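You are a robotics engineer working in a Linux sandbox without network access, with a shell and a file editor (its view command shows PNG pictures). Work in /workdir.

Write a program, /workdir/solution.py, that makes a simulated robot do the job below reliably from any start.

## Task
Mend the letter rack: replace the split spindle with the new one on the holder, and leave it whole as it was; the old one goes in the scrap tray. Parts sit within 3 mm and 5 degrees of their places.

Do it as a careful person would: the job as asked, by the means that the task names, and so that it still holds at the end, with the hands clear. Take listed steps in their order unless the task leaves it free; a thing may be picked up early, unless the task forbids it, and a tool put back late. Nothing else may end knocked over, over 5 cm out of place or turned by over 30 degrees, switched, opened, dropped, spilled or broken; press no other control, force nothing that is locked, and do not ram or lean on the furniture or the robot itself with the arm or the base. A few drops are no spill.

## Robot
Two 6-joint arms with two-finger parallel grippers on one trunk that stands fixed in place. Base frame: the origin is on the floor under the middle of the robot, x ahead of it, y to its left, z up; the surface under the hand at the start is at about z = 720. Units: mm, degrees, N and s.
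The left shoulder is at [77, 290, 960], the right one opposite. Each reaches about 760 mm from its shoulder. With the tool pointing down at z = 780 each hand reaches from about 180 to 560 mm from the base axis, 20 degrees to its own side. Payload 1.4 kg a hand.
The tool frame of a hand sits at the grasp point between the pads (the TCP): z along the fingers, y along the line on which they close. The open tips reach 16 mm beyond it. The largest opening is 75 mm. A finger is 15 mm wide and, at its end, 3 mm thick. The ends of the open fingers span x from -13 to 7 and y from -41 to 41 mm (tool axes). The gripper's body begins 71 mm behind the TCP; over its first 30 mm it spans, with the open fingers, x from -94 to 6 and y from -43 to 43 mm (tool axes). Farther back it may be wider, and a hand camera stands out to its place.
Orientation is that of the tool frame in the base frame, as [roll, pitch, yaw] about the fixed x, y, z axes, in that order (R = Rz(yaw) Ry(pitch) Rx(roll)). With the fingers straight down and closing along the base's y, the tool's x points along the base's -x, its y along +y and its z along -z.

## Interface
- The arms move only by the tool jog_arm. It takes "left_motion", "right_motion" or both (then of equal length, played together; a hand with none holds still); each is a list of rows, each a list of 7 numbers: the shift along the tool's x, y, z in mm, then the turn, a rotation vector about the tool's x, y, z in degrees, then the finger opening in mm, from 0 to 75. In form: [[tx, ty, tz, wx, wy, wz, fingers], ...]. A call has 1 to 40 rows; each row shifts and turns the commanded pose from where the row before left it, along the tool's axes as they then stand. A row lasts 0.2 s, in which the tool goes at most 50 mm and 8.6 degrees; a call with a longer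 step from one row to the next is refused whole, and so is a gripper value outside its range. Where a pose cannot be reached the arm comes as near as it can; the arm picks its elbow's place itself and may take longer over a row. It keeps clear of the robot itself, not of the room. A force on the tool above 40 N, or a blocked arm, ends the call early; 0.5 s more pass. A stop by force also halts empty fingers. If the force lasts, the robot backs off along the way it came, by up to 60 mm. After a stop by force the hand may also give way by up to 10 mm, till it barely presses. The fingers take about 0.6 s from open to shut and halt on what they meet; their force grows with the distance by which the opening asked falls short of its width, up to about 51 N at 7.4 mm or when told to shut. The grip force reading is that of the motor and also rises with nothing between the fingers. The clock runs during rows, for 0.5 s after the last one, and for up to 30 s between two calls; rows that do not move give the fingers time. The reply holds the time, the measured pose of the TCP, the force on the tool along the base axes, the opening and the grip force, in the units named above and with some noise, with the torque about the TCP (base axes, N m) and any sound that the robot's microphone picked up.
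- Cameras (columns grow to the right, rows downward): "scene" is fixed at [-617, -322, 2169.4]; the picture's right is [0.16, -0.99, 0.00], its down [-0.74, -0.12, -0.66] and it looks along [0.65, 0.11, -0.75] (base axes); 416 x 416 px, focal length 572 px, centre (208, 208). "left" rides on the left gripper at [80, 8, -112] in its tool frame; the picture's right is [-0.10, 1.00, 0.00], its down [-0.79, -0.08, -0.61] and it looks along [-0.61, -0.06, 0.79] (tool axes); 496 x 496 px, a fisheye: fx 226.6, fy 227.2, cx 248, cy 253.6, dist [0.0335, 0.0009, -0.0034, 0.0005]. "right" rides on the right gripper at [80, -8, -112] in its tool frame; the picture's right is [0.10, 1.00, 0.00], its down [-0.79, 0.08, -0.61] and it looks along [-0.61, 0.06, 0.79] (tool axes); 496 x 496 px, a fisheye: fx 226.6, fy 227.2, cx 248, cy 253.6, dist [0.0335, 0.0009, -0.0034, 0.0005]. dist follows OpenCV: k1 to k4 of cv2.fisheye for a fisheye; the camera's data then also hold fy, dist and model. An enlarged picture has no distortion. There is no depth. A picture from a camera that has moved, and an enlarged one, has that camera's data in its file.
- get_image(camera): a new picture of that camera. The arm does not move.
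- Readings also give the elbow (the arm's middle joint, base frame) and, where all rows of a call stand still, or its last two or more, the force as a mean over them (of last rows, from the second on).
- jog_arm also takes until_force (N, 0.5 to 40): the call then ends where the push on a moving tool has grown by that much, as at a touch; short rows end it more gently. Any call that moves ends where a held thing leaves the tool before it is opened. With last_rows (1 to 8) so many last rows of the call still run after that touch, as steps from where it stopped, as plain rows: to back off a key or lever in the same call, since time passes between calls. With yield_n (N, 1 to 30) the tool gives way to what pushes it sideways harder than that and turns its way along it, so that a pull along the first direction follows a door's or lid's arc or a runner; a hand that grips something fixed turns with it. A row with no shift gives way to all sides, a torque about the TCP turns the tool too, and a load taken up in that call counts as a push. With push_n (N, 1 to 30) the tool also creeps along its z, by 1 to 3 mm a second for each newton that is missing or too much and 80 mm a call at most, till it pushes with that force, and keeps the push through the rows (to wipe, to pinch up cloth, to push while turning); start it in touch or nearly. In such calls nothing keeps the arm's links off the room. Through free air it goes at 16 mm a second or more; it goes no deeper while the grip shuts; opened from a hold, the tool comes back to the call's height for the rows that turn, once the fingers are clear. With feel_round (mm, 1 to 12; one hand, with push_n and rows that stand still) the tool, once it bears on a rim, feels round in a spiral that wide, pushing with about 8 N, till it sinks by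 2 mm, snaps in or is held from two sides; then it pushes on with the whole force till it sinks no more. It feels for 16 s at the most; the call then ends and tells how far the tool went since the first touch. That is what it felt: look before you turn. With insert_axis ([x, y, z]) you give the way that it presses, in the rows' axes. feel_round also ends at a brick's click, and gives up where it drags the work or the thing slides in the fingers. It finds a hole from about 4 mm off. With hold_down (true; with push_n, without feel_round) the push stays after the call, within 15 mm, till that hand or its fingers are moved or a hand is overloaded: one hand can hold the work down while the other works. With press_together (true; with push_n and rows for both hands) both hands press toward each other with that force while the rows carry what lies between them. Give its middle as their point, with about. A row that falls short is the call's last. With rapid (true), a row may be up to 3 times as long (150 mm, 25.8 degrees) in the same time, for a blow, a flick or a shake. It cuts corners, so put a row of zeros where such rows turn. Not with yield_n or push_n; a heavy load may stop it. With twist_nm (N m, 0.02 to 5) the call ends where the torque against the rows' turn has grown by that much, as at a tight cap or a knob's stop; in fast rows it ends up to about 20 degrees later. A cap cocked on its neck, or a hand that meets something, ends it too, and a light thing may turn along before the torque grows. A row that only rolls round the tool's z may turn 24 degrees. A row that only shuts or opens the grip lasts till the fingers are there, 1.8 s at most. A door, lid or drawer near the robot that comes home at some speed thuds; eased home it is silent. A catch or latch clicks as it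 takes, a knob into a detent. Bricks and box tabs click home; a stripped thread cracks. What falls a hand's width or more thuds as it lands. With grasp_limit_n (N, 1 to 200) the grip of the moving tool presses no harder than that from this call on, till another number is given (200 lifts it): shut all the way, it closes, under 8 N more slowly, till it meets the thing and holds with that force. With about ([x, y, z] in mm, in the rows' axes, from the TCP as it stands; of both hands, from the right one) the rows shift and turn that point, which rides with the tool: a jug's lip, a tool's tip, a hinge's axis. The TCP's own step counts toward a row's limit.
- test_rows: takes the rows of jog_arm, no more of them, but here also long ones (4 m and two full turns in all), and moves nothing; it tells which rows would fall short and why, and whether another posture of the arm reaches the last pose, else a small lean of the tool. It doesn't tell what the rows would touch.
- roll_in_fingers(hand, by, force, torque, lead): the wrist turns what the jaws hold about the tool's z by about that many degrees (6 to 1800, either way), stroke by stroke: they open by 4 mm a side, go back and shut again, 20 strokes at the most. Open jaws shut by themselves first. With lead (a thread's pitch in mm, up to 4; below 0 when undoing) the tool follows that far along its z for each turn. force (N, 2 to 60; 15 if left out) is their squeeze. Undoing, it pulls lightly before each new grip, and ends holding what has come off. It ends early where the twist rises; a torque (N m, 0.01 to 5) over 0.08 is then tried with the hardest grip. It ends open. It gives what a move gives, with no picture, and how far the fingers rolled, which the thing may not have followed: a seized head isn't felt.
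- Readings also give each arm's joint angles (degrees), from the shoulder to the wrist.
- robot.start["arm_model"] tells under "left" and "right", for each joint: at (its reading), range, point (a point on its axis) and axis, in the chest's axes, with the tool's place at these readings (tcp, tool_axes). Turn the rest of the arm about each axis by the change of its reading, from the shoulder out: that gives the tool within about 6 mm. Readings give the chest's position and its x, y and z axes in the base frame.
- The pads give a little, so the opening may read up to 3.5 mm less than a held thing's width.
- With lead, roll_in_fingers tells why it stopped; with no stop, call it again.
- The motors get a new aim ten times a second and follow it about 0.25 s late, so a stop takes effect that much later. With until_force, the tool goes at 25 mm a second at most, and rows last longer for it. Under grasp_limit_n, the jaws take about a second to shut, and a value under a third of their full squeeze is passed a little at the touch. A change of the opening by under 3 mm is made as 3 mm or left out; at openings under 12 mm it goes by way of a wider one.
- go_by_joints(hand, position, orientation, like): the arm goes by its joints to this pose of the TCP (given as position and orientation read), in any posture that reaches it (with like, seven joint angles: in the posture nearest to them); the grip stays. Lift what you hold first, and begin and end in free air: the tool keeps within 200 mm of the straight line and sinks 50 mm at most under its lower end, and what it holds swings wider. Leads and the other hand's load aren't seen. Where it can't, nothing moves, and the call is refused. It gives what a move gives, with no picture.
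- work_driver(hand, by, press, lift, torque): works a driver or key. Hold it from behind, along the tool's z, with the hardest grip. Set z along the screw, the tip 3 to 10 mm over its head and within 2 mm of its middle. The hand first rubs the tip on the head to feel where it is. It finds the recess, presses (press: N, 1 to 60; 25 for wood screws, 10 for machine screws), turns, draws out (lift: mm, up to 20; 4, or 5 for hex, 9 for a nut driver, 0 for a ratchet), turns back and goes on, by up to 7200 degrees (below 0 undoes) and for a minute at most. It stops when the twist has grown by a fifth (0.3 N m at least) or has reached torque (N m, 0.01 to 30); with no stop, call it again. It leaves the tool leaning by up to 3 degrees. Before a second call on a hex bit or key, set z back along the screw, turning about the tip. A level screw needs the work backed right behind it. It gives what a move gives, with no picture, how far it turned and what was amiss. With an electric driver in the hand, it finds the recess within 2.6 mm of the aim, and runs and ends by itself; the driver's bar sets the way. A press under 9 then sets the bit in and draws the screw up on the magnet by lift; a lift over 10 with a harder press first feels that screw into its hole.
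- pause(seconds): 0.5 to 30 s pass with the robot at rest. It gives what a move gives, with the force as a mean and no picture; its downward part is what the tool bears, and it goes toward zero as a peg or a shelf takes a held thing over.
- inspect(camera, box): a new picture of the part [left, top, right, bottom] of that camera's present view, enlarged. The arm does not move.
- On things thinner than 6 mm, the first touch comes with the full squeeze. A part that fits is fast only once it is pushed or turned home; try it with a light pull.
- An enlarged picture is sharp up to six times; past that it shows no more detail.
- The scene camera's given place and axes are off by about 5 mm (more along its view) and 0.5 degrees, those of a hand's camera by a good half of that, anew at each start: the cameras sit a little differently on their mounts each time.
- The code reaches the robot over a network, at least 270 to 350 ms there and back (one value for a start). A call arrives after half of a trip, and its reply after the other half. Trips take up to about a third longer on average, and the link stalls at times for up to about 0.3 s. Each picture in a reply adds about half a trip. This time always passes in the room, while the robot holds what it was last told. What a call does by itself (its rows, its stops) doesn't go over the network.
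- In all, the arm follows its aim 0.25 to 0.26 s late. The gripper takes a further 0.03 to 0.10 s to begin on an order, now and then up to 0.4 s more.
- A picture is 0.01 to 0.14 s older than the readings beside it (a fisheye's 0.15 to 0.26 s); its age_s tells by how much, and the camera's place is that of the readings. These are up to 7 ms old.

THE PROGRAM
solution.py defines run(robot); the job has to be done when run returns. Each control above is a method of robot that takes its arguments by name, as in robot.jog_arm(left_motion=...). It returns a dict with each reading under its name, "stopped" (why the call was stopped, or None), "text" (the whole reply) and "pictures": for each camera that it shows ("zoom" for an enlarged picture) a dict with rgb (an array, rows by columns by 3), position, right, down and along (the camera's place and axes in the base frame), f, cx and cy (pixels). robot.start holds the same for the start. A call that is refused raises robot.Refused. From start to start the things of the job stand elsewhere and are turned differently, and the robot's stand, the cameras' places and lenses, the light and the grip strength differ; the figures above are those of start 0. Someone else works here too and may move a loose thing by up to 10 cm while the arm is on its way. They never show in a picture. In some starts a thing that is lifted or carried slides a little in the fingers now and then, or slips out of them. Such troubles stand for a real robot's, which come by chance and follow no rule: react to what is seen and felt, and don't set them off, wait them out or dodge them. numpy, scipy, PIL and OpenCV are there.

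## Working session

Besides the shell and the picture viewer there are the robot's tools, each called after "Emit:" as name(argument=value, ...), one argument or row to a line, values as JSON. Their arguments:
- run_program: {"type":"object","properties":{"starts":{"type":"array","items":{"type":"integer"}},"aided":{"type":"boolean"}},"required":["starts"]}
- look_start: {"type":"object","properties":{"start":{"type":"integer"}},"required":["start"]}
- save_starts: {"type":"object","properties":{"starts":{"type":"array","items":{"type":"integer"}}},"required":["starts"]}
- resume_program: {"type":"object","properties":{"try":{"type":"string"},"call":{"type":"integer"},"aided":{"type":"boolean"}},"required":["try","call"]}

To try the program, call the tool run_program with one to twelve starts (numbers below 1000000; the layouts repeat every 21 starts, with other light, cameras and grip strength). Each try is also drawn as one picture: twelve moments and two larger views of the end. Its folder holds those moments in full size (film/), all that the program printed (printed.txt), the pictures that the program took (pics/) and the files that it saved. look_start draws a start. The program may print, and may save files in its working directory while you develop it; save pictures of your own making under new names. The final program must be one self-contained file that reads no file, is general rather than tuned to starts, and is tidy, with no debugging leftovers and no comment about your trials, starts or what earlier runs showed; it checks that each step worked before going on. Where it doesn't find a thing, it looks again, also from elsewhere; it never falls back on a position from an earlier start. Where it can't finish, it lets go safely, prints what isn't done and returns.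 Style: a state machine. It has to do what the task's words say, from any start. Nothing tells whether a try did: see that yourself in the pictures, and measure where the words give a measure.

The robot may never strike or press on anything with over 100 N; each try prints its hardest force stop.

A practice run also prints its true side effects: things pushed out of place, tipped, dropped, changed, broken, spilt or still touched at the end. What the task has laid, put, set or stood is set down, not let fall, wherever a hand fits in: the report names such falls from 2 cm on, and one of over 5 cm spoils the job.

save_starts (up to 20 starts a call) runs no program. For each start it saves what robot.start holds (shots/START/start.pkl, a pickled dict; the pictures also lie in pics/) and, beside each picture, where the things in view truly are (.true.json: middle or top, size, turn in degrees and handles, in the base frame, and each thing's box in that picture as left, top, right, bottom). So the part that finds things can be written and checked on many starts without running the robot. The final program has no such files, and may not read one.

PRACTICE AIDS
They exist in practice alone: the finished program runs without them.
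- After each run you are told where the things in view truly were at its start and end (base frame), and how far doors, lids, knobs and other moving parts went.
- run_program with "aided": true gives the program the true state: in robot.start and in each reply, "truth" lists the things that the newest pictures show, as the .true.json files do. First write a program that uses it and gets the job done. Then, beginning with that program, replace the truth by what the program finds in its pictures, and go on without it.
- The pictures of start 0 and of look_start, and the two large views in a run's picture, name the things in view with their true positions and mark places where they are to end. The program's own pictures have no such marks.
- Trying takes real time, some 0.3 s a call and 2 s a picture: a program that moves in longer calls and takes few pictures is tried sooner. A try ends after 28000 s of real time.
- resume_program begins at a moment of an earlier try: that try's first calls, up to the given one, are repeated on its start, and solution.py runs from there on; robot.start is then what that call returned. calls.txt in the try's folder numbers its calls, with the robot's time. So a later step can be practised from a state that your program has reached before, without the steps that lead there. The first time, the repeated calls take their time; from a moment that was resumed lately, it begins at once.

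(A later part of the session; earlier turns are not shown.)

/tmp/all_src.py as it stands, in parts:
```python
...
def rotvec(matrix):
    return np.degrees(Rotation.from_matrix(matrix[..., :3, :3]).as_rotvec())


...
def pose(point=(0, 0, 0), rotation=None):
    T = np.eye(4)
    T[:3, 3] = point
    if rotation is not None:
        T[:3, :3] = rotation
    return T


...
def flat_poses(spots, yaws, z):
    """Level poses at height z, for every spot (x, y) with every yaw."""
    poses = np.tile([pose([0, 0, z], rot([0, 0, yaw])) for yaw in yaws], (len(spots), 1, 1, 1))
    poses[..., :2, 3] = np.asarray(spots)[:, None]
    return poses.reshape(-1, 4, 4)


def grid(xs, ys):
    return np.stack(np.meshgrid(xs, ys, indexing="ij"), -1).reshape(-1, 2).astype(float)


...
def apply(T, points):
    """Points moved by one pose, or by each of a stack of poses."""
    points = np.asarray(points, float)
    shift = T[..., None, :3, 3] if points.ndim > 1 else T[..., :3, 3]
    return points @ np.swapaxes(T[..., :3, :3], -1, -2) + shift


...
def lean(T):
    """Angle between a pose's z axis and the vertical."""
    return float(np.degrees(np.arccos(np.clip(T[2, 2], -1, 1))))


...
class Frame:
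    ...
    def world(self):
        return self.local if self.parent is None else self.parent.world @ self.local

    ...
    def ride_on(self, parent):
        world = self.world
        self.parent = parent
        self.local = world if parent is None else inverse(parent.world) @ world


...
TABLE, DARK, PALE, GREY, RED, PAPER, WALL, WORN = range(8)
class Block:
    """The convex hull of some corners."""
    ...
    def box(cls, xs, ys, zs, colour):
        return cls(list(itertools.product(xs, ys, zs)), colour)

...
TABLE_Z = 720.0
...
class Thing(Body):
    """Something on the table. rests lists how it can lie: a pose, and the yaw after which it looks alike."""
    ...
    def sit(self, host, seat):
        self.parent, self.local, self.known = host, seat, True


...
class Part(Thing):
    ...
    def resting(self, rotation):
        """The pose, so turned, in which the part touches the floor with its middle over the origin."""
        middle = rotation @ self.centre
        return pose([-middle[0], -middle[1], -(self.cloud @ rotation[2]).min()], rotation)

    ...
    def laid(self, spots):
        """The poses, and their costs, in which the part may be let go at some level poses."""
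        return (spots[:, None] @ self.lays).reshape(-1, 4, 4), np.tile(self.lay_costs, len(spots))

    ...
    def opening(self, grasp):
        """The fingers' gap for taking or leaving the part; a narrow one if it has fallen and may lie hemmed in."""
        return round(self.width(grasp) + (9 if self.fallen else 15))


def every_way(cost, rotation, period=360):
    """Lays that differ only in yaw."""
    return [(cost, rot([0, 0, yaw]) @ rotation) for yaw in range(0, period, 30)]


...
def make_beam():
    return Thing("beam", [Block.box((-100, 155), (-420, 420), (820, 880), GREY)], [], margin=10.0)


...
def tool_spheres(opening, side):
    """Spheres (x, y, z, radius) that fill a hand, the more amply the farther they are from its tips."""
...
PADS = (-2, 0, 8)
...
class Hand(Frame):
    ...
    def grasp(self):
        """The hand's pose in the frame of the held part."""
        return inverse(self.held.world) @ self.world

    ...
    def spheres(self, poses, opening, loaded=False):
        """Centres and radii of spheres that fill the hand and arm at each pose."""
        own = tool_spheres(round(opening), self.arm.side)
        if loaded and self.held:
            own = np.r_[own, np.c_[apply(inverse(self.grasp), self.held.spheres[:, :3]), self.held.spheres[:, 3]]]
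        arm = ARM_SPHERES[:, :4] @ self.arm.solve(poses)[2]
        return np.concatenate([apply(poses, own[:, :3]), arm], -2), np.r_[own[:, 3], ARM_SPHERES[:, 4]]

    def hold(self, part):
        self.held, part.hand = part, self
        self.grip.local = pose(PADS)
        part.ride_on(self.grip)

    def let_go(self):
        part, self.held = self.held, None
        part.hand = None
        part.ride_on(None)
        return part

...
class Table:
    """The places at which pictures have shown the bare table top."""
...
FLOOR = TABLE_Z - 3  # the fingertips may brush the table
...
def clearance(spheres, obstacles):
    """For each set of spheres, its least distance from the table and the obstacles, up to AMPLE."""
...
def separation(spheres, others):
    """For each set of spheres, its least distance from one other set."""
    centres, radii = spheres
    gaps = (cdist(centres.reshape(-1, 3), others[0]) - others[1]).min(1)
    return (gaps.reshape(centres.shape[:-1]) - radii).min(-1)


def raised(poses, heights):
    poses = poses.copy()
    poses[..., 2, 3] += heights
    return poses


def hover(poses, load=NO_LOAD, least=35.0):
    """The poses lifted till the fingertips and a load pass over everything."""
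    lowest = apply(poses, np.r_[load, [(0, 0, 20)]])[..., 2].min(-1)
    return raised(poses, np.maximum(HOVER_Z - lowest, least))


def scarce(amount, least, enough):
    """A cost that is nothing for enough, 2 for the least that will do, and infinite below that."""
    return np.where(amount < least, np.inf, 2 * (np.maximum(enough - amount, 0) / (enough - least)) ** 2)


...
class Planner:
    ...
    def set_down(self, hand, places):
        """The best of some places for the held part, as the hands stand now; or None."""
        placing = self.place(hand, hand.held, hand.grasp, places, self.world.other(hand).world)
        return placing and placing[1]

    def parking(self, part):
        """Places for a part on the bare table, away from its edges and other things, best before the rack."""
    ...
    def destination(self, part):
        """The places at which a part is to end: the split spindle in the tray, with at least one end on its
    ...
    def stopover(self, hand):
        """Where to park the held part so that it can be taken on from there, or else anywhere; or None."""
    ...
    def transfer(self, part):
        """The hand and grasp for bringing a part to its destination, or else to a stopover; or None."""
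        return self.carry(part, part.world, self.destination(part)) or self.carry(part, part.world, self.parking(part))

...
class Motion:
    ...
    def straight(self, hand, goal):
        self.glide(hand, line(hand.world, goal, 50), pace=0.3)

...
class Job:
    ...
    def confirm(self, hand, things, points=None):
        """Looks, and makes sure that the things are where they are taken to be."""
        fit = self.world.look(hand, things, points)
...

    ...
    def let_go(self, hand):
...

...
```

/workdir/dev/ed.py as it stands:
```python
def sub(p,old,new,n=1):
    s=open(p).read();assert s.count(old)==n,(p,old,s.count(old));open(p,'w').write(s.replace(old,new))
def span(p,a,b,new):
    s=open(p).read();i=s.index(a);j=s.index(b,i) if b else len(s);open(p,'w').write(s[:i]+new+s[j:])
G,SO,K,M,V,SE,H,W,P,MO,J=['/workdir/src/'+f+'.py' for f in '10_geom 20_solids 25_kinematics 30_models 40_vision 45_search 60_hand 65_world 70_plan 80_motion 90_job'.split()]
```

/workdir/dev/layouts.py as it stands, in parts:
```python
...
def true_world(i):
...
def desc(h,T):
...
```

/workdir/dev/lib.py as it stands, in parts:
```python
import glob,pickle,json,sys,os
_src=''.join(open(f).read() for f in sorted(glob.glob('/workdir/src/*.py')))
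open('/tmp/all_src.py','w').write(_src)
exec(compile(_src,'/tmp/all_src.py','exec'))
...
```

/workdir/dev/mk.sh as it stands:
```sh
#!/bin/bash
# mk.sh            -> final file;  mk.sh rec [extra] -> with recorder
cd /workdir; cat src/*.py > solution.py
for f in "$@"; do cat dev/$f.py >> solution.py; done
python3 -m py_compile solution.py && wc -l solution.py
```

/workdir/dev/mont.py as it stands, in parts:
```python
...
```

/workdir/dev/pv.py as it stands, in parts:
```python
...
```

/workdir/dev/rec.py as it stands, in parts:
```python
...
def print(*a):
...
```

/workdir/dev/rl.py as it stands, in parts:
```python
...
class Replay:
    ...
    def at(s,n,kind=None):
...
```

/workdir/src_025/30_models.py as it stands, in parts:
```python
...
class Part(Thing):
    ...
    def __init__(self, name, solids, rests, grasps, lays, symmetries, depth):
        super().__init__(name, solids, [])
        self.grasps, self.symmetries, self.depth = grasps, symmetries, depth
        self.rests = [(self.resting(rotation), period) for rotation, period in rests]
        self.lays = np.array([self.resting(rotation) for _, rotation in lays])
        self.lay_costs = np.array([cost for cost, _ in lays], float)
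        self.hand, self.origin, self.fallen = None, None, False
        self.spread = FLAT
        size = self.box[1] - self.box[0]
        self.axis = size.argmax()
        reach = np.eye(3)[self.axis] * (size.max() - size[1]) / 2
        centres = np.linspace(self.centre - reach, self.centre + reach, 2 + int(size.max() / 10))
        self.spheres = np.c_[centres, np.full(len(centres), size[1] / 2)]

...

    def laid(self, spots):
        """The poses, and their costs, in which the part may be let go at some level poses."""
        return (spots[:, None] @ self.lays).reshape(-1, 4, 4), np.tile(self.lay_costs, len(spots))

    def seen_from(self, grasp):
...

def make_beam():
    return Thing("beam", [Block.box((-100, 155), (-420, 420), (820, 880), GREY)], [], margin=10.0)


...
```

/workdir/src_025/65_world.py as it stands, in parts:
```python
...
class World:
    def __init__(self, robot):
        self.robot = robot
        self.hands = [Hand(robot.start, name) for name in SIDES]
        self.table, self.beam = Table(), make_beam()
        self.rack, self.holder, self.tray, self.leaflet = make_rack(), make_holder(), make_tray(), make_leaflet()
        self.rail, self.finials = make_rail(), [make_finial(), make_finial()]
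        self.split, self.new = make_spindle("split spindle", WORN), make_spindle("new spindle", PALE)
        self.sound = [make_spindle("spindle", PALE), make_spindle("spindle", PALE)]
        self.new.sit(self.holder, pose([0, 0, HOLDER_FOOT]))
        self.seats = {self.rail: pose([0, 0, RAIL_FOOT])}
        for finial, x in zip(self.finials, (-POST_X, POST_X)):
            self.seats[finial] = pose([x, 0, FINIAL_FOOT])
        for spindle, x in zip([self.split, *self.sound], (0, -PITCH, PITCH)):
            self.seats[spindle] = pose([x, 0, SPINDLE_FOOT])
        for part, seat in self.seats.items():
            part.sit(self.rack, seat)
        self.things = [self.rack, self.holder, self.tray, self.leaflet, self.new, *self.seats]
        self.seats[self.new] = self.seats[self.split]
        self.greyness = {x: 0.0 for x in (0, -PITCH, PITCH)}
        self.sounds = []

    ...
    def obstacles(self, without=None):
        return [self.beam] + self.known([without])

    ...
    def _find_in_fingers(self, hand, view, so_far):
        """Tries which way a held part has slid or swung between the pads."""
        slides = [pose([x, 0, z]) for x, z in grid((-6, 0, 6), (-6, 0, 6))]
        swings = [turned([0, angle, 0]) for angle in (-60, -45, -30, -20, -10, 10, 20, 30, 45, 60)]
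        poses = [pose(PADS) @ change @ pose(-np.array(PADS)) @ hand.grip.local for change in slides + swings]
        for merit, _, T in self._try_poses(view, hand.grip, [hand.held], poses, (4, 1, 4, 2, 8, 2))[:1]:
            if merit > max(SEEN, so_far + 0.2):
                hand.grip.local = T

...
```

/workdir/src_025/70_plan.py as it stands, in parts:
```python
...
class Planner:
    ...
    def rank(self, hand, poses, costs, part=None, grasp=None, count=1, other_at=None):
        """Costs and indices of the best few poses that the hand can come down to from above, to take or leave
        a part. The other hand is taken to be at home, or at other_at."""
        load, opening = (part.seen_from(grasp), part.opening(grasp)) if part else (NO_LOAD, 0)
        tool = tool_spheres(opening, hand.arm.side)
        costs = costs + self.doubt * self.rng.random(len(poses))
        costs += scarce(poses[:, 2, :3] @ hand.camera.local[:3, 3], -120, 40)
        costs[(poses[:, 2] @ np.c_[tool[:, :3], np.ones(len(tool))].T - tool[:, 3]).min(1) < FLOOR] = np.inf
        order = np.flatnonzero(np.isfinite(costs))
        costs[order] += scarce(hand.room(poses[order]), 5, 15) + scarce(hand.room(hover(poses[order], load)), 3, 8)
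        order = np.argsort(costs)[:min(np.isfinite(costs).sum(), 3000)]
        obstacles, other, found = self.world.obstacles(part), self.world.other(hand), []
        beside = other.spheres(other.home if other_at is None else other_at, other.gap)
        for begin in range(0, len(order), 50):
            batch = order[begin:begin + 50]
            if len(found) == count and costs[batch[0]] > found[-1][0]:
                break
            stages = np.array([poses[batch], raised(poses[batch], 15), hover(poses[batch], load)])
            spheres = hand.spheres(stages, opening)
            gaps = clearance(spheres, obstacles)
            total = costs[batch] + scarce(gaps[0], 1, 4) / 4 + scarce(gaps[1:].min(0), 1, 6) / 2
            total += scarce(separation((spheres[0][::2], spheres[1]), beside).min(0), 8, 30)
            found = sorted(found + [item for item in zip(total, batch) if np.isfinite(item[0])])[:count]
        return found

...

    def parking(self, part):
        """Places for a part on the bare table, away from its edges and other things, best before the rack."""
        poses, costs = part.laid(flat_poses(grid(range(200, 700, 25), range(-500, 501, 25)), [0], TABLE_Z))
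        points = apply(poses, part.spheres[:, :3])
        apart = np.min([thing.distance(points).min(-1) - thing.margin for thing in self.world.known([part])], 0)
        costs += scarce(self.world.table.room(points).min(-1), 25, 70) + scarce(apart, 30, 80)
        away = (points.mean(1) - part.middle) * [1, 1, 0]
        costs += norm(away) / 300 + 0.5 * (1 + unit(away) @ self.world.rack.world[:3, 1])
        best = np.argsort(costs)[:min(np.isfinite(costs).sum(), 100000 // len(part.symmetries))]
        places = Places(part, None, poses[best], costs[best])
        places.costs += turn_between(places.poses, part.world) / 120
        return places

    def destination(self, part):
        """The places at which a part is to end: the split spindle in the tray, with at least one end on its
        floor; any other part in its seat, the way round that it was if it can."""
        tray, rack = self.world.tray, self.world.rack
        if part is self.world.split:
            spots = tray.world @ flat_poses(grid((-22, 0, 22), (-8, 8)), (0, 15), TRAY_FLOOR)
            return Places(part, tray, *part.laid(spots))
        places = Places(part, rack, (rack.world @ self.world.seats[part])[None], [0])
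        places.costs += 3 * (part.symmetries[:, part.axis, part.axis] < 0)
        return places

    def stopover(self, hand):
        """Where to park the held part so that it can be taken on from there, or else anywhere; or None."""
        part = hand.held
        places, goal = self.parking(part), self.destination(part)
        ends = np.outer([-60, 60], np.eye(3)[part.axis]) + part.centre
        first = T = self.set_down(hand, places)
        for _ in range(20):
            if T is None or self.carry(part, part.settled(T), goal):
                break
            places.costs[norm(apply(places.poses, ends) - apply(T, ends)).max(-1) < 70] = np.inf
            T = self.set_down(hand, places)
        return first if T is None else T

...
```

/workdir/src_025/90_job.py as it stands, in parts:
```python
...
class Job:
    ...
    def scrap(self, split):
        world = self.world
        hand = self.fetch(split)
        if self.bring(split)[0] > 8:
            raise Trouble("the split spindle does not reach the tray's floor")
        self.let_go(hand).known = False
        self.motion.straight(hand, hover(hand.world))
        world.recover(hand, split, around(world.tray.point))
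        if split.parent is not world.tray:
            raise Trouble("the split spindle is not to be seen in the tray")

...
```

```bash
cd /workdir; cat src/20_solids.py | sed -n 1,134p | grep -n "class Body" -A60; cat dev/t_fall.py
```

```text
114:class Body(Frame):
115-    """A rigid thing made of solids."""
116-
117-    def __init__(self, name, solids, local=None, parent=None):
118-        super().__init__(local, parent)
119-        self.name = name
120-        self.solids = solids
121-        self.colour = solids[0].colour
122-        self.cloud = np.concatenate([solid.cloud for solid in solids])
123-        self.box = np.array([self.cloud.min(0), self.cloud.max(0)])
124-        self.centre, self.size = self.box.mean(0), norm(self.box[1] - self.box[0])
125-
126-    @property
127-    def middle(self):
128-        return apply(self.world, self.centre)
129-
130-    def distance(self, points):
131-        points = apply(inverse(self.world), points)
132-        return np.min([solid.distance(points) for solid in self.solids], axis=0)
133-
134-
"plan feasibility for parts lying at random places near the rack"
from layouts import *
import time
rng=np.random.default_rng(int(sys.argv[2]));kind=sys.argv[1];tally={}
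for i in range(21):
  for rep in range(2):
    W=true_world(i);W.table.bare[:]=1;P=Planner(W)
    for h in W.hands:h.local=h.home;h.gap=0
    for k,f in enumerate(W.finials):f.sit(None,pose([200,-500+40*k,720]))
    if kind!='finial':W.rail.sit(None,pose([200,500,720]))
    if kind=='new':W.split.sit(None,pose([200,400,720]))
    part=dict(finial=W.finials[0],new=W.new,split=W.split,rail=W.rail,side=W.rail)[kind]
    rest=part.rests[-1 if kind!='rail' else 0][0]
    while True:
        p=apply(W.rack.world,[rng.uniform(-170,170),rng.uniform(-120,130),0]);T=pose(p,rot([0,0,rng.uniform(0,360)]))@rest
        T=shifted(T,UP*W._floor(p)[1]);pts=apply(T,part.spheres[:,:3])
        if min(t.distance(pts).min() for t in W.known([part]))>min(part.spheres[0,3],5.8)-.5:break
    part.sit(None,T);part.spread=ASKEW;t=time.time();res='';T0=T
    for step in range(3):
        plan=P.transfer(part)
        if not plan:res+='nopick';break
        h,g=plan;h.local=raised(part.world@g,6);part.local=raised(part.local,6);h.hold(part)
        if P.set_down(h,P.destination(part)) is not None:res+='direct';break
        T=P.stopover(h)
        if T is None:res+='stuck';break
        res+='park,';h.let_go().sit(None,part.settled(T));part.spread=FLAT;h.local=h.home
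    tally[res]=tally.get(res,0)+1
    if res not in('direct','park,direct') or time.time()-t>20:print(i,res,p[:2].round(),'in rack',apply(inverse(W.rack.world),p)[:2].round(),'yaw',round(heading((inverse(W.rack.world)@T0)[:3,part.axis])),'%.0fs'%(time.time()-t))
print(kind,tally)
```

```bash
cd /workdir/dev; python3 - <<'E'
from rl import *
R=Replay(8,'025'); part,=R.at(577,'PARK'); W=R.W; P=Planner(W); h=part.hand
print('grasp',h.grasp[:3,3],rotvec(h.grasp),'lean',lean(part.world))
pl=P.parking(part); print(len(pl.poses), np.isfinite(pl.costs).sum())
poses=pl.poses@h.grasp
tool=tool_spheres(part.opening(h.grasp),1)
low=(poses[:, 2] @ np.c_[tool[:, :3], np.ones(len(tool))].T - tool[:, 3]).min(1)
cam=poses[:, 2, :3] @ h.camera.local[:3, 3]
print('floor ok',(low>=FLOOR).sum(),'cam ok',(cam>-120).sum(),'side ok',(np.abs(poses[:,2,1])<0.85).sum(), 'all', ((low>=FLOOR)&(cam>-120)&(np.abs(poses[:,2,1])<0.85)).sum(), low.max())
print(P.set_down(h,pl))
E
```

```text
grasp [-7.04  0.36  9.67] [ 71.44  -8.25 161.16] lean 141.8996730297197
98928 98928
floor ok 0 cam ok 83748 side ok 68568 all 0 699.5630007441083
None
```

```bash
cd /workdir/dev; python3 - <<'E'
from ed import *
# as-held parking
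sub(M,'''        self.grasps, self.symmetries, self.depth = grasps, symmetries, depth
        self.rests = [(self.resting(rotation), period) for rotation, period in rests]
        self.lays = np.array([self.resting(rotation) for _, rotation in lays])
        self.lay_costs = np.array([cost for cost, _ in lays], float)
''','''        self.grasps, self.lays, self.symmetries, self.depth = grasps, lays, symmetries, depth
        self.rests = [(self.resting(rotation), period) for rotation, period in rests]
''')
sub(M,'''    def laid(self, spots):
        """The poses, and their costs, in which the part may be let go at some level poses."""
        return (spots[:, None] @ self.lays).reshape(-1, 4, 4), np.tile(self.lay_costs, len(spots))
''','''    def laid(self, spots, lays):
        """The poses, and their costs, of the part in some lays at some level poses."""
        poses = spots[:, None] @ np.array([self.resting(rotation) for _, rotation in lays])
        return poses.reshape(-1, 4, 4), np.tile([float(cost) for cost, _ in lays], len(spots))
''')
sub(P,'''    def parking(self, part):
        """Places for a part on the bare table, away from its edges and other things, best before the rack."""
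        poses, costs = part.laid(flat_poses(grid(range(200, 700, 25), range(-500, 501, 25)), [0], TABLE_Z))
''','''    def parking(self, part, lays=None):
        """Places for a part on the bare table, away from its edges and other things, best before the rack."""
        spots = flat_poses(grid(range(200, 700, 25), range(-500, 501, 25)), [0], TABLE_Z)
        poses, costs = part.laid(spots, lays or part.lays)
''')
sub(P,'part.laid(spots))','part.laid(spots, part.lays))')
sub(P,'''        """Where to park the held part so that it can be taken on from there, or else anywhere; or None."""''',
'''        """Where to park the held part so that it can be taken on from there, or else anywhere, if need be
        slanting as it is; or None."""''')
sub(P,'''        first = T = self.set_down(hand, places)
        for _ in range(20):''','''        first = T = self.set_down(hand, places)
        if first is None:
            return self.set_down(hand, self.parking(part, every_way(0, part.world[:3, :3])))
        for _ in range(20):''')
# sight line
sub(P,'''            total += scarce(separation((spheres[0][::2], spheres[1]), beside).min(0), 8, 30)
''','''            total += scarce(separation((spheres[0][::2], spheres[1]), beside).min(0), 8, 30)
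            total += 3 * (clearance((apply(poses[batch], sight), np.zeros(len(sight))), obstacles) < 0)
''')
sub(P,'''        for begin in range(0, len(order), 50):
''','''        sight = np.linspace(hand.camera.local[:3, 3], PADS, 20)[:-2]
        for begin in range(0, len(order), 50):
''')
sub(P,'''        """Costs and indices of the best few poses that the hand can come down to from above, to take or leave
        a part. The other hand is taken to be at home, or at other_at."""''','''        """Costs and indices of the best few poses that the hand can come down to from above, to take or leave
        a part, with its fingertips in its camera's sight. The other hand is at home, or at other_at."""''')
# shoulders
sub(M,'''def make_beam():
    return Thing("beam", [Block.box((-100, 155), (-420, 420), (820, 880), GREY)], [], margin=10.0)
''','''def make_trunk():
    """The beam that carries the arms, with their shoulders."""
    shoulders = [Block.box((25, 125), (y - 50, y + 50), (880, 1020), GREY) for y in (-290, 290)]
    return Thing("trunk", [Block.box((-100, 155), (-420, 420), (820, 880), GREY), *shoulders], [], margin=10.0)
''')
sub(W,'self.table, self.beam = Table(), make_beam()','self.table, self.trunk = Table(), make_trunk()')
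sub(W,'[self.beam] +','[self.trunk] +')
# held part must show
sub(W,'''poses, (4, 1, 4, 2, 8, 2))[:1]:''','''poses, (4, 1, 4, 2, 8, 2), 30)[:1]:''')
sub(J,'''        self.motion.straight(hand, hover(hand.world))
        world.recover''','''        self.motion.straight(hand, hover(hand.world))
        self.confirm(hand, [world.tray])
        world.recover''')
E
grep -n "beam" ../src/*.py *.py | head; cat t_hold.py layouts.py
```

```text
../src/30_models.py:195:    """The beam that carries the arms, with their shoulders."""
from layouts import *
import time
for i in range(21):
    W=true_world(i);W.table.bare[:]=1;P=Planner(W);out='%2d'%i;t=time.time()
    for f in W.finials:
        p=P.pull(f)
        if p:
            h=p[0];o=W.other(h);T=f.world@p[1];H=W.rack.world@p[3]
            out+=' | %s S%2.0f x%3.0f %s cam%3.0f cap%2.0f'%(desc(h,T),h.arm.strength(T,1),p[2],desc(o,H),H[2,:3]@o.camera.local[:3,3],(o.arm.strength(H,-1)-1)/leverage(p[2]))
        else: out+=' none'
    print(out,'%.0fs'%(time.time()-t))
from lib import *
import types
LEAF={1:(783,-2,-87),2:(693,300,-46),3:(734,293,-35),4:(718,254,-41),6:(853,-79,-92),7:(797,-19,-89),11:(637,332,-45),16:(791,32,-87),17:(829,-200,-125),18:(917,-75,-88),20:(840,256,-92)}
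def true_world(i):
    th=[]
    for j in (i%21,i%21+21):
        if j<40:th+=things(j)
    W=World(types.SimpleNamespace(start=start(i)))
    def put(b,n,d=None):
        t=[t for t in th if t['name']==n]
        x,y,a=(*t[0]['centre'][:2],t[0]['yaw']) if t else d
        b.sit(None,flat_pose([x,y,720],a))
    put(W.rack,'split spindle');put(W.holder,'holder');put(W.tray,'scrap tray',(696,-19,51));put(W.leaflet,'letter rack leaflet',LEAF.get(i%21))
    return W
def desc(h,T):
    q,room,_=h.arm.solve(T);z=T[:3,2]
    return '%s t%2.0f az%4.0f q6%4.0f room%3.0f'%(h.name[0],np.degrees(np.arccos(-z[2])),heading(z),q[5],room)
```

```bash
cd /workdir/dev; mkdir -p /tmp/old && sed 's#/workdir/src/#/workdir/src_025/#; s#/tmp/all_src#/tmp/all_src_old#g' lib.py > /tmp/old/lib.py; cp layouts.py t_hold.py mont.py /tmp/old/
cat > t_nom.py <<'E'
"nominal plans for all layouts"
from layouts import *
import time
for i in range(21):
    W=true_world(i);W.table.bare[:]=1;P=Planner(W);out='%2d'%i
    for h in W.hands:h.local=h.home;h.gap=0
    def move(part,dest):
        global out
        plan=P.transfer(part)
        if not plan: out+=' |%s NOPICK'%part.name[:3];return
        h,g=plan;out+=' |%s %s'%(part.name[:3],desc(h,part.world@g)[:13]);T0=part.world
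        h.local=raised(part.world@g,6);part.ride_on(None);part.local=raised(part.local,6);h.hold(part)
        pl=P.destination(part);T=P.set_down(h,pl) if dest else P.stopover(h)
        out+=' > '+(desc(h,T@g)[2:13] if T is not None else 'NONE')
        h.let_go().sit(None,T if T is not None else T0)
        if dest:part.ride_on(pl.host)
        h.local=h.home
    for k,f in enumerate(W.finials):f.sit(None,pose([200,-500+40*k,720]))
    move(W.rail,False);move(W.split,True);move(W.new,True);move(W.rail,True)
    print(out,flush=True)
E
cp t_nom.py /tmp/old/; (cd /tmp/old; python3 t_hold.py > /tmp/hold_old.txt; python3 t_nom.py > /tmp/nom_old.txt) & python3 t_hold.py > /tmp/hold_new.txt; python3 t_nom.py > /tmp/nom_new.txt; wait; diff <(sed 's/ [0-9]*s$//' /tmp/hold_old.txt) <(sed 's/ [0-9]*s$//' /tmp/hold_new.txt); echo; diff /tmp/nom_old.txt /tmp/nom_new.txt; grep -c . /tmp/nom_new.txt; grep -E "NONE|NOPICK" /tmp/nom_new.txt
```

```text
2c2
<  1 | r t37 az  51 q6 -21 room 18 S34 x 18 l t70 az  -0 q6  25 room 11 cam-37 cap18 | r t16 az  74 q6 -23 room 28 S34 x 56 l t70 az -90 q6  63 room 13 cam 31 cap29
---
>  1 | r t60 az  79 q6 -63 room 15 S34 x 18 l t70 az  -0 q6  25 room 11 cam-37 cap18 | r t16 az  74 q6 -23 room 28 S34 x 56 l t70 az -90 q6  63 room 13 cam 31 cap29

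1c1
<  0 |rai l t 0 az   0  > t 0 az   0  |spl l t50 az-102  > t28 az  20  |new r t20 az -98  > t20 az -42  |rai l t 0 az   0  > t 0 az   0 
---
>  0 |rai l t 0 az   0  > t 0 az   0  |spl l t50 az -87  > t28 az  20  |new r t20 az -98  > t20 az -42  |rai l t 0 az   0  > t 0 az   0 
3,5c3,5
<  2 |rai r t 0 az   0  > t 0 az   0  |spl l t50 az -47  > t25 az -91  |new r t40 az   9  > t40 az -32  |rai r t 0 az   0  > t 0 az   0 
<  3 |rai r t10 az 102  > t10 az  90  |spl l t40 az -78  > t35 az -75  |new r t30 az -10  > t30 az  -3  |rai r t10 az  90  > t10 az 102 
<  4 |rai r t 0 az   0  > t 0 az   0  |spl l t40 az -48  > t35 az  34  |new l t50 az -18  > t50 az -48  |rai r t 0 az   0  > t 0 az   0 
---
>  2 |rai r t 0 az   0  > t 0 az   0  |spl l t50 az -32  > t25 az -91  |new r t40 az   9  > t40 az -32  |rai r t 0 az   0  > t 0 az   0 
>  3 |rai r t10 az 102  > t10 az  90  |spl l t40 az -63  > t35 az -75  |new r t30 az -10  > t30 az  -3  |rai r t10 az  90  > t10 az 102 
>  4 |rai r t 0 az   0  > t 0 az   0  |spl l t40 az -33  > t35 az  34  |new l t50 az -18  > t50 az -33  |rai r t 0 az   0  > t 0 az   0 
7,15c7,15
<  6 |rai l t30 az -86  > t30 az -90  |spl l t40 az -86  > t35 az -75  |new r t40 az -67  > t40 az   4  |rai l t20 az -90  > t20 az -86 
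<  7 |rai l t30 az -91  > t30 az -90  |spl l t40 az -91  > t35 az  90  |new r t30 az -51  > t30 az  -1  |rai l t30 az -90  > t30 az -91 
<  8 |rai l t 0 az   0  > t 0 az   0  |spl l t40 az-119  > t35 az -75  |new r t30 az -16  > t30 az -29  |rai l t 0 az   0  > t 0 az   0 
<  9 |rai r t 0 az   0  > t 0 az   0  |spl l t40 az -67  > t35 az  46  |new r t40 az  17  > t40 az   8  |rai r t 0 az   0  > t 0 az   0 
< 10 |rai l t10 az -83  > t10 az -90  |spl l t40 az -83  > t35 az  39  |new r t40 az  -9  > t40 az  -8  |rai l t10 az -90  > t10 az -83 
< 11 |rai r t 0 az   0  > t 0 az   0  |spl l t50 az -15  > t25 az -92  |new l t40 az -22  > t40 az -30  |rai r t 0 az   0  > t 0 az   0 
< 12 |rai l t 0 az   0  > t 0 az   0  |spl l t40 az-116  > t35 az-111  |new r t30 az  -2  > t30 az -41  |rai l t 0 az   0  > t 0 az   0 
< 13 |rai l t10 az -85  > t10 az -90  |spl l t50 az -85  > t25 az 105  |new r t40 az -22  > t40 az -10  |rai l t10 az -90  > t10 az -85 
< 14 |rai r t 0 az   0  > t 0 az   0  |spl l t60 az   2  > t31 az  -0  |new r t20 az -72  > t20 az   2  |rai r t 0 az   0  > t 0 az   0 
---
>  6 |rai l t30 az -86  > t30 az -90  |spl l t40 az -71  > t35 az -75  |new r t40 az -67  > t40 az   4  |rai l t20 az -90  > t20 az -86 
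>  7 |rai l t30 az -91  > t30 az -90  |spl l t40 az -76  > t35 az  90  |new r t30 az -51  > t30 az  -1  |rai l t30 az -90  > t30 az -91 
>  8 |rai l t 0 az   0  > t 0 az   0  |spl l t40 az-104  > t35 az -75  |new r t30 az -16  > t30 az -29  |rai l t 0 az   0  > t 0 az   0 
>  9 |rai r t 0 az   0  > t 0 az   0  |spl l t40 az -52  > t35 az  46  |new r t40 az  17  > t40 az   8  |rai r t 0 az   0  > t 0 az   0 
> 10 |rai l t10 az -83  > t10 az -90  |spl l t40 az -68  > t35 az  39  |new r t40 az  -9  > t40 az  -8  |rai l t10 az -90  > t10 az -83 
> 11 |rai r t 0 az   0  > t 0 az   0  |spl l t50 az  -0  > t25 az -92  |new l t40 az -22  > t40 az -30  |rai r t 0 az   0  > t 0 az   0 
> 12 |rai l t 0 az   0  > t 0 az   0  |spl l t40 az-101  > t35 az-111  |new r t30 az  -2  > t30 az -41  |rai l t 0 az   0  > t 0 az   0 
> 13 |rai l t10 az -85  > t10 az -90  |spl l t50 az -70  > t25 az 105  |new r t40 az -22  > t40 az -10  |rai l t10 az -90  > t10 az -85 
> 14 |rai r t 0 az   0  > t 0 az   0  |spl l t30 az -58  > t41 az -41  |new r t20 az -72  > t20 az   2  |rai r t 0 az   0  > t 0 az   0 
17,18c17,18
< 16 |rai r t 0 az   0  > t 0 az   0  |spl l t40 az -74  > t35 az  52  |new r t40 az -10  > t40 az  76  |rai r t 0 az   0  > t 0 az   0 
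< 17 |rai l t 0 az   0  > t 0 az   0  |spl r t50 az  44  > t36 az  41  |new r t50 az -49  > t50 az  59  |rai l t 0 az   0  > t 0 az   0 
---
> 16 |rai r t 0 az   0  > t 0 az   0  |spl l t40 az -74  > t35 az  52  |new r t40 az  20  > t40 az  76  |rai r t 0 az   0  > t 0 az   0 
> 17 |rai l t 0 az   0  > t 0 az   0  |spl r t50 az  44  > t36 az  41  |new r t50 az -49  > t50 az  74  |rai l t 0 az   0  > t 0 az   0 
20,21c20,21
< 19 |rai l t10 az   4  > t10 az   0  |spl l t40 az   4  > t35 az -75  |new r t30 az -39  > t30 az  19  |rai l t10 az   0  > t10 az   4 
< 20 |rai l t 0 az   0  > t 0 az   0  |spl l t40 az -98  > t35 az -75  |new r t50 az -19  > t50 az  82  |rai l t 0 az   0  > t 0 az   0 
---
> 19 |rai l t10 az   4  > t10 az   0  |spl l t40 az  19  > t35 az -75  |new r t30 az -39  > t30 az  19  |rai l t10 az   0  > t10 az   4 
> 20 |rai l t 0 az   0  > t 0 az   0  |spl l t40 az -83  > t35 az -75  |new r t50 az -19  > t50 az  67  |rai l t 0 az   0  > t 0 az   0 
21
```

```bash
cd /workdir; bash dev/mk.sh rec x_drop
```

```text
2235 solution.py
```

Emit:
run_program(
  starts=[8,35,36,37,38,39,40,41,42,43,44,45],
  aided=true,
)

```text
start 8: the program ran to its end; ended at 690 s after 460 calls; force stops 0; side effects: none; picture: runs/026_start8/film.png
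truly, at the start (base frame, mm): letter rack middle [408.0, 6.0, 772.0], turned -119.0 degrees; spindle middle [401.0, 52.0, 768.0], turned -119.0 degrees; spindle middle [573.0, -139.0, 772.0], turned -61.0 degrees; spindle middle [365.0, -13.0, 768.0], turned -119.0 degrees; top rail middle [383.0, 19.0, 804.0], turned -119.0 degrees; ball finial middle [419.0, 84.0, 823.0], turned -119.0 degrees; ball finial middle [347.0, -45.0, 823.0], turned -119.0 degrees; split spindle middle [383.0, 19.0, 768.0], turned -119.0 degrees; tray top [318.0, 205.0, 724.0], turned -45.0 degrees; scrap tray middle [318.0, 205.0, 731.0], turned -45.0 degrees; holder middle [573.0, -139.0, 731.0], turned -61.0 degrees; letter rack leaflet middle [657.0, 304.0, 853.0], turned -48.0 degrees
truly, at the end (base frame, mm): letter rack middle [407.0, 6.0, 772.0], turned -119.0 degrees; spindle middle [401.0, 52.0, 768.0], turned -119.0 degrees; spindle middle [383.0, 20.0, 768.0], turned -135.0 degrees; spindle middle [365.0, -13.0, 768.0], turned -119.0 degrees; top rail middle [153.0, 366.0, 726.0], turned -55.0 degrees; ball finial middle [224.0, 98.0, 733.0], turned -119.0 degrees; ball finial middle [451.0, -173.0, 733.0], turned -120.0 degrees; split spindle middle [330.0, 184.0, 731.0], turned 10.0 degrees; tray top [320.0, 202.0, 724.0], turned -45.0 degrees; scrap tray middle [320.0, 202.0, 731.0], turned -45.0 degrees; letter rack leaflet middle [657.0, 304.0, 853.0], turned -48.0 degrees

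start 35: the program ran to its end; ended at 832 s after 540 calls; force stops 0; side effects: none; picture: runs/026_start35/film.png
truly, at the start (base frame, mm): letter rack middle [502.0, -52.0, 772.0], turned -73.0 degrees; spindle middle [464.0, -25.0, 768.0], turned -73.0 degrees; spindle middle [503.0, -251.0, 772.0], turned -147.0 degrees; spindle middle [486.0, -95.0, 768.0], turned -73.0 degrees; top rail middle [475.0, -60.0, 804.0], turned -73.0 degrees; ball finial middle [453.0, 11.0, 823.0], turned -73.0 degrees; ball finial middle [497.0, -131.0, 823.0], turned -73.0 degrees; split spindle middle [475.0, -60.0, 768.0], turned -73.0 degrees; tray top [687.0, 151.0, 724.0], turned -34.0 degrees; holder middle [503.0, -251.0, 731.0], turned -147.0 degrees; scrap tray middle [687.0, 151.0, 731.0], turned -34.0 degrees
truly, at the end (base frame, mm): letter rack middle [502.0, -52.0, 772.0], turned -73.0 degrees; spindle middle [464.0, -24.0, 768.0], turned -73.0 degrees; spindle middle [475.0, -59.0, 768.0], turned 136.0 degrees; spindle middle [485.0, -95.0, 768.0], turned -73.0 degrees; top rail middle [475.0, -60.0, 804.0], turned -73.0 degrees; ball finial middle [454.0, 11.0, 823.0], turned 63.0 degrees; ball finial middle [496.0, -130.0, 823.0], turned -148.0 degrees; split spindle middle [682.0, 167.0, 731.0], turned 158.0 degrees; tray top [687.0, 152.0, 724.0], turned -34.0 degrees; holder middle [501.0, -251.0, 731.0], turned -147.0 degrees

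start 36: the program ran to its end; ended at 886 s after 591 calls; force stops 0; side effects: none; picture: runs/026_start36/film.png
truly, at the start (base frame, mm): letter rack middle [473.0, -68.0, 772.0], turned 149.0 degrees; spindle middle [519.0, -63.0, 768.0], turned 149.0 degrees; spindle middle [451.0, -281.0, 772.0], turned -113.0 degrees; spindle middle [456.0, -25.0, 768.0], turned 149.0 degrees; top rail middle [488.0, -44.0, 804.0], turned 149.0 degrees; ball finial middle [551.0, -83.0, 823.0], turned 149.0 degrees; ball finial middle [425.0, -6.0, 823.0], turned 149.0 degrees; split spindle middle [488.0, -44.0, 768.0], turned 149.0 degrees; tray top [629.0, 106.0, 724.0], turned -135.0 degrees; holder middle [451.0, -281.0, 731.0], turned -113.0 degrees; scrap tray middle [629.0, 106.0, 731.0], turned -135.0 degrees
truly, at the end (base frame, mm): letter rack middle [473.0, -68.0, 772.0], turned 149.0 degrees; spindle middle [519.0, -63.0, 768.0], turned 149.0 degrees; spindle middle [488.0, -44.0, 768.0], turned -105.0 degrees; spindle middle [456.0, -25.0, 768.0], turned 149.0 degrees; top rail middle [488.0, -44.0, 804.0], turned 149.0 degrees; ball finial middle [551.0, -82.0, 823.0], turned -77.0 degrees; ball finial middle [424.0, -6.0, 823.0], turned -160.0 degrees; split spindle middle [637.0, 128.0, 731.0], turned 138.0 degrees; tray top [630.0, 106.0, 724.0], turned -135.0 degrees; holder middle [451.0, -280.0, 731.0], turned -113.0 degrees

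start 37: the program ran to its end; ended at 805 s after 498 calls; force stops 0; side effects: none; picture: runs/026_start37/film.png
truly, at the start (base frame, mm): letter rack middle [489.0, -120.0, 772.0], turned -89.0 degrees; spindle middle [461.0, -83.0, 768.0], turned -89.0 degrees; spindle middle [622.0, -127.0, 772.0], turned -130.0 degrees; spindle middle [462.0, -157.0, 768.0], turned -89.0 degrees; top rail middle [461.0, -120.0, 804.0], turned -89.0 degrees; ball finial middle [460.0, -46.0, 823.0], turned -89.0 degrees; ball finial middle [462.0, -194.0, 823.0], turned -89.0 degrees; split spindle middle [461.0, -120.0, 768.0], turned -89.0 degrees; tray top [558.0, 193.0, 724.0], turned -158.0 degrees; holder middle [622.0, -127.0, 731.0], turned -130.0 degrees; scrap tray middle [558.0, 193.0, 731.0], turned -158.0 degrees
truly, at the end (base frame, mm): letter rack middle [489.0, -119.0, 772.0], turned -89.0 degrees; spindle middle [460.0, -82.0, 768.0], turned -89.0 degrees; spindle middle [461.0, -120.0, 768.0], turned 166.0 degrees; spindle middle [461.0, -156.0, 768.0], turned -89.0 degrees; top rail middle [461.0, -120.0, 804.0], turned -89.0 degrees; ball finial middle [459.0, -45.0, 823.0], turned 172.0 degrees; ball finial middle [462.0, -193.0, 823.0], turned -92.0 degrees; split spindle middle [577.0, 208.0, 731.0], turned 147.0 degrees; tray top [560.0, 194.0, 724.0], turned -158.0 degrees; scrap tray middle [560.0, 194.0, 731.0], turned -158.0 degrees

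start 38: the program ran to its end; ended at 865 s after 530 calls; force stops 0; side effects: none; picture: runs/026_start38/film.png
truly, at the start (base frame, mm): letter rack middle [530.0, 127.0, 772.0], turned -121.0 degrees; spindle middle [525.0, 174.0, 768.0], turned -121.0 degrees; spindle middle [520.0, -218.0, 772.0], turned -169.0 degrees; spindle middle [487.0, 110.0, 768.0], turned -121.0 degrees; top rail middle [506.0, 142.0, 804.0], turned -121.0 degrees; ball finial middle [544.0, 205.0, 823.0], turned -121.0 degrees; ball finial middle [468.0, 78.0, 823.0], turned -121.0 degrees; split spindle middle [506.0, 142.0, 768.0], turned -121.0 degrees; tray top [624.0, -57.0, 724.0], turned 66.0 degrees; holder middle [520.0, -218.0, 731.0], turned -169.0 degrees; scrap tray middle [624.0, -57.0, 731.0], turned 66.0 degrees
truly, at the end (base frame, mm): letter rack middle [530.0, 127.0, 772.0], turned -121.0 degrees; spindle middle [525.0, 173.0, 768.0], turned -121.0 degrees; spindle middle [506.0, 141.0, 768.0], turned -105.0 degrees; spindle middle [487.0, 109.0, 768.0], turned -121.0 degrees; top rail middle [506.0, 141.0, 804.0], turned -121.0 degrees; ball finial middle [544.0, 205.0, 823.0], turned -122.0 degrees; ball finial middle [468.0, 78.0, 823.0], turned -1.0 degrees; split spindle middle [677.0, -46.0, 731.0], turned 164.0 degrees; tray top [625.0, -55.0, 724.0], turned 66.0 degrees; holder middle [519.0, -218.0, 731.0], turned -169.0 degrees

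start 39: the program ran to its end; ended at 916 s after 600 calls; force stops 0; side effects: none; picture: runs/026_start39/film.png
truly, at the start (base frame, mm): letter rack middle [506.0, 173.0, 772.0], turned -98.0 degrees; spindle middle [484.0, 213.0, 768.0], turned -98.0 degrees; spindle middle [649.0, -179.0, 772.0], turned -115.0 degrees; spindle middle [473.0, 140.0, 768.0], turned -98.0 degrees; top rail middle [479.0, 176.0, 804.0], turned -98.0 degrees; ball finial middle [489.0, 250.0, 823.0], turned -98.0 degrees; split spindle middle [478.0, 176.0, 768.0], turned -98.0 degrees; tray top [694.0, -27.0, 724.0], turned 51.0 degrees; holder middle [649.0, -179.0, 731.0], turned -115.0 degrees
truly, at the end (base frame, mm): letter rack middle [506.0, 174.0, 772.0], turned -98.0 degrees; spindle middle [484.0, 214.0, 768.0], turned -98.0 degrees; spindle middle [479.0, 178.0, 768.0], turned -23.0 degrees; spindle middle [473.0, 141.0, 768.0], turned -93.0 degrees; top rail middle [478.0, 177.0, 804.0], turned -98.0 degrees; ball finial middle [489.0, 251.0, 823.0], turned -98.0 degrees; ball finial middle [467.0, 104.0, 823.0], turned -98.0 degrees; split spindle middle [704.0, -30.0, 731.0], turned 55.0 degrees; tray top [695.0, -27.0, 724.0], turned 51.0 degrees

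start 40: the program ran to its end; ended at 965 s after 586 calls; force stops 0; side effects: none; picture: runs/026_start40/film.png
truly, at the start (base frame, mm): letter rack middle [438.0, 56.0, 772.0], turned 4.0 degrees; spindle middle [403.0, 25.0, 768.0], turned 4.0 degrees; spindle middle [577.0, -191.0, 772.0], turned -54.0 degrees; spindle middle [477.0, 30.0, 768.0], turned 4.0 degrees; top rail middle [440.0, 28.0, 804.0], turned 4.0 degrees; ball finial middle [366.0, 23.0, 823.0], turned 4.0 degrees; ball finial middle [514.0, 32.0, 823.0], turned 4.0 degrees; split spindle middle [440.0, 28.0, 768.0], turned 4.0 degrees; tray top [318.0, 205.0, 724.0], turned -45.0 degrees; scrap tray middle [318.0, 205.0, 731.0], turned -45.0 degrees; holder middle [577.0, -191.0, 731.0], turned -54.0 degrees; letter rack leaflet middle [698.0, 182.0, 853.0], turned -54.0 degrees
truly, at the end (base frame, mm): letter rack middle [439.0, 57.0, 772.0], turned 3.0 degrees; spindle middle [404.0, 27.0, 768.0], turned 3.0 degrees; spindle middle [441.0, 29.0, 768.0], turned -72.0 degrees; spindle middle [478.0, 31.0, 768.0], turned 3.0 degrees; top rail middle [441.0, 29.0, 804.0], turned 3.0 degrees; ball finial middle [367.0, 25.0, 823.0], turned 4.0 degrees; ball finial middle [515.0, 34.0, 823.0], turned 62.0 degrees; split spindle middle [330.0, 185.0, 731.0], turned 10.0 degrees; tray top [320.0, 203.0, 724.0], turned -45.0 degrees; scrap tray middle [320.0, 203.0, 731.0], turned -45.0 degrees; holder middle [575.0, -191.0, 731.0], turned -54.0 degrees

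start 41: the program ran to its end; ended at 589 s after 357 calls; force stops 0; side effects: none; picture: runs/026_start41/film.png
truly, at the start (base frame, mm): letter rack middle [506.0, 154.0, 772.0], turned -98.0 degrees; spindle middle [484.0, 194.0, 768.0], turned -98.0 degrees; spindle middle [619.0, -71.0, 772.0], turned -79.0 degrees; spindle middle [473.0, 121.0, 768.0], turned -98.0 degrees; top rail middle [478.0, 158.0, 804.0], turned -98.0 degrees; ball finial middle [489.0, 231.0, 823.0], turned -98.0 degrees; ball finial middle [468.0, 85.0, 823.0], turned -98.0 degrees; split spindle middle [478.0, 158.0, 768.0], turned -98.0 degrees; tray top [520.0, 370.0, 724.0], turned -90.0 degrees; scrap tray middle [520.0, 370.0, 731.0], turned -90.0 degrees; holder middle [619.0, -71.0, 731.0], turned -79.0 degrees
truly, at the end (base frame, mm): letter rack middle [507.0, 153.0, 772.0], turned -98.0 degrees; spindle middle [484.0, 194.0, 768.0], turned -98.0 degrees; spindle middle [608.0, 3.0, 727.0], turned 3.0 degrees; spindle middle [474.0, 121.0, 768.0], turned -98.0 degrees; top rail middle [353.0, 75.0, 726.0], turned -89.0 degrees; ball finial middle [380.0, 249.0, 733.0], turned -104.0 degrees; ball finial middle [354.0, 399.0, 733.0], turned -105.0 degrees; split spindle middle [521.0, 346.0, 731.0], turned 12.0 degrees; tray top [521.0, 368.0, 724.0], turned -90.0 degrees; scrap tray middle [521.0, 368.0, 731.0], turned -90.0 degrees

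start 42: the program ran to its end; ended at 936 s after 651 calls; force stops 0; side effects: none; picture: runs/026_start42/film.png
truly, at the start (base frame, mm): letter rack middle [334.0, -5.0, 772.0], turned -102.0 degrees; spindle middle [314.0, 37.0, 768.0], turned -102.0 degrees; spindle middle [369.0, -326.0, 772.0], turned -113.0 degrees; spindle middle [299.0, -36.0, 768.0], turned -102.0 degrees; top rail middle [306.0, 1.0, 804.0], turned -102.0 degrees; ball finial middle [321.0, 73.0, 823.0], turned -102.0 degrees; ball finial middle [291.0, -72.0, 823.0], turned -102.0 degrees; split spindle middle [306.0, 1.0, 768.0], turned -102.0 degrees; tray top [629.0, 106.0, 724.0], turned -135.0 degrees; holder middle [369.0, -326.0, 731.0], turned -113.0 degrees; letter rack leaflet middle [587.0, -391.0, 853.0], turned -127.0 degrees; scrap tray middle [629.0, 106.0, 731.0], turned -135.0 degrees
truly, at the end (base frame, mm): letter rack middle [333.0, -3.0, 772.0], turned -103.0 degrees; spindle middle [314.0, 39.0, 768.0], turned -103.0 degrees; spindle middle [306.0, 3.0, 768.0], turned 153.0 degrees; spindle middle [298.0, -33.0, 768.0], turned -98.0 degrees; top rail middle [306.0, 3.0, 804.0], turned -103.0 degrees; ball finial middle [322.0, 75.0, 823.0], turned -106.0 degrees; ball finial middle [290.0, -69.0, 823.0], turned -89.0 degrees; split spindle middle [624.0, 113.0, 731.0], turned -39.0 degrees; tray top [631.0, 107.0, 724.0], turned -135.0 degrees; holder middle [368.0, -326.0, 731.0], turned -113.0 degrees; letter rack leaflet middle [587.0, -391.0, 853.0], turned -127.0 degrees

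start 43: the program ran to its end; ended at 578 s after 305 calls; force stops 0; side effects: none; picture: runs/026_start43/film.png
truly, at the start (base frame, mm): letter rack middle [546.0, -193.0, 772.0], turned -161.0 degrees; spindle middle [572.0, -155.0, 768.0], turned -161.0 degrees; spindle middle [529.0, -335.0, 772.0], turned -103.0 degrees; spindle middle [502.0, -179.0, 768.0], turned -161.0 degrees; top rail middle [537.0, -167.0, 804.0], turned -161.0 degrees; ball finial middle [607.0, -143.0, 823.0], turned -161.0 degrees; ball finial middle [467.0, -191.0, 823.0], turned -161.0 degrees; split spindle middle [537.0, -167.0, 768.0], turned -161.0 degrees; tray top [471.0, 80.0, 724.0], turned -161.0 degrees; scrap tray middle [471.0, 80.0, 731.0], turned -161.0 degrees; holder middle [529.0, -335.0, 731.0], turned -103.0 degrees
truly, at the end (base frame, mm): letter rack middle [547.0, -192.0, 772.0], turned -162.0 degrees; spindle middle [573.0, -153.0, 768.0], turned -162.0 degrees; spindle middle [529.0, -335.0, 772.0], turned -103.0 degrees; spindle middle [503.0, -177.0, 768.0], turned -162.0 degrees; top rail middle [539.0, -165.0, 804.0], turned -162.0 degrees; ball finial middle [594.0, -165.0, 748.0], turned 81.0 degrees; ball finial middle [468.0, -188.0, 823.0], turned -162.0 degrees; split spindle middle [538.0, -165.0, 768.0], turned -162.0 degrees; tray top [471.0, 80.0, 724.0], turned -161.0 degrees; holder middle [529.0, -335.0, 731.0], turned -103.0 degrees; scrap tray middle [471.0, 80.0, 731.0], turned -161.0 degrees

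start 44: the program ran to its end; ended at 659 s after 420 calls; force stops 0; side effects: none; picture: runs/026_start44/film.png
truly, at the start (base frame, mm): letter rack middle [398.0, -11.0, 772.0], turned -47.0 degrees; spindle middle [353.0, -3.0, 768.0], turned -47.0 degrees; spindle middle [603.0, -70.0, 772.0], turned -6.0 degrees; spindle middle [403.0, -57.0, 768.0], turned -47.0 degrees; top rail middle [378.0, -30.0, 804.0], turned -47.0 degrees; ball finial middle [327.0, 24.0, 823.0], turned -47.0 degrees; ball finial middle [428.0, -84.0, 823.0], turned -47.0 degrees; split spindle middle [378.0, -30.0, 768.0], turned -47.0 degrees; tray top [520.0, 165.0, 724.0], turned -16.0 degrees; scrap tray middle [520.0, 165.0, 731.0], turned -16.0 degrees; holder middle [603.0, -70.0, 731.0], turned -6.0 degrees; letter rack leaflet middle [686.0, 292.0, 853.0], turned -44.0 degrees
truly, at the end (base frame, mm): letter rack middle [398.0, -10.0, 772.0], turned -47.0 degrees; spindle middle [352.0, -2.0, 768.0], turned -47.0 degrees; spindle middle [377.0, -29.0, 768.0], turned -47.0 degrees; spindle middle [403.0, -56.0, 768.0], turned -47.0 degrees; top rail middle [311.0, 307.0, 730.0], turned 2.0 degrees; ball finial middle [242.0, 99.0, 733.0], turned -44.0 degrees; ball finial middle [521.0, -196.0, 733.0], turned -44.0 degrees; split spindle middle [546.0, 169.0, 731.0], turned 154.0 degrees; tray top [523.0, 168.0, 724.0], turned -16.0 degrees; scrap tray middle [523.0, 168.0, 731.0], turned -16.0 degrees

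start 45: the program ran to its end; ended at 1428 s after 1034 calls; force stops 0; side effects: none; picture: runs/026_start45/film.png
truly, at the start (base frame, mm): letter rack middle [483.0, -5.0, 772.0], turned -78.0 degrees; spindle middle [448.0, 25.0, 768.0], turned -78.0 degrees; spindle middle [596.0, -152.0, 772.0], turned -25.0 degrees; spindle middle [464.0, -47.0, 768.0], turned -78.0 degrees; top rail middle [456.0, -11.0, 804.0], turned -78.0 degrees; ball finial middle [440.0, 61.0, 823.0], turned -78.0 degrees; ball finial middle [471.0, -84.0, 823.0], turned -78.0 degrees; split spindle middle [456.0, -11.0, 768.0], turned -78.0 degrees; tray top [389.0, 205.0, 724.0], turned -45.0 degrees; scrap tray middle [389.0, 205.0, 731.0], turned -45.0 degrees; holder middle [596.0, -152.0, 731.0], turned -25.0 degrees
truly, at the end (base frame, mm): letter rack middle [480.0, -6.0, 772.0], turned -78.0 degrees; spindle middle [445.0, 25.0, 768.0], turned -78.0 degrees; spindle middle [453.0, -11.0, 768.0], turned -44.0 degrees; spindle middle [460.0, -48.0, 768.0], turned -78.0 degrees; top rail middle [453.0, -12.0, 804.0], turned -78.0 degrees; ball finial middle [437.0, 61.0, 823.0], turned -76.0 degrees; ball finial middle [468.0, -84.0, 823.0], turned -78.0 degrees; split spindle middle [401.0, 186.0, 731.0], turned 20.0 degrees; tray top [389.0, 204.0, 724.0], turned -45.0 degrees; scrap tray middle [389.0, 204.0, 731.0], turned -45.0 degrees
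```

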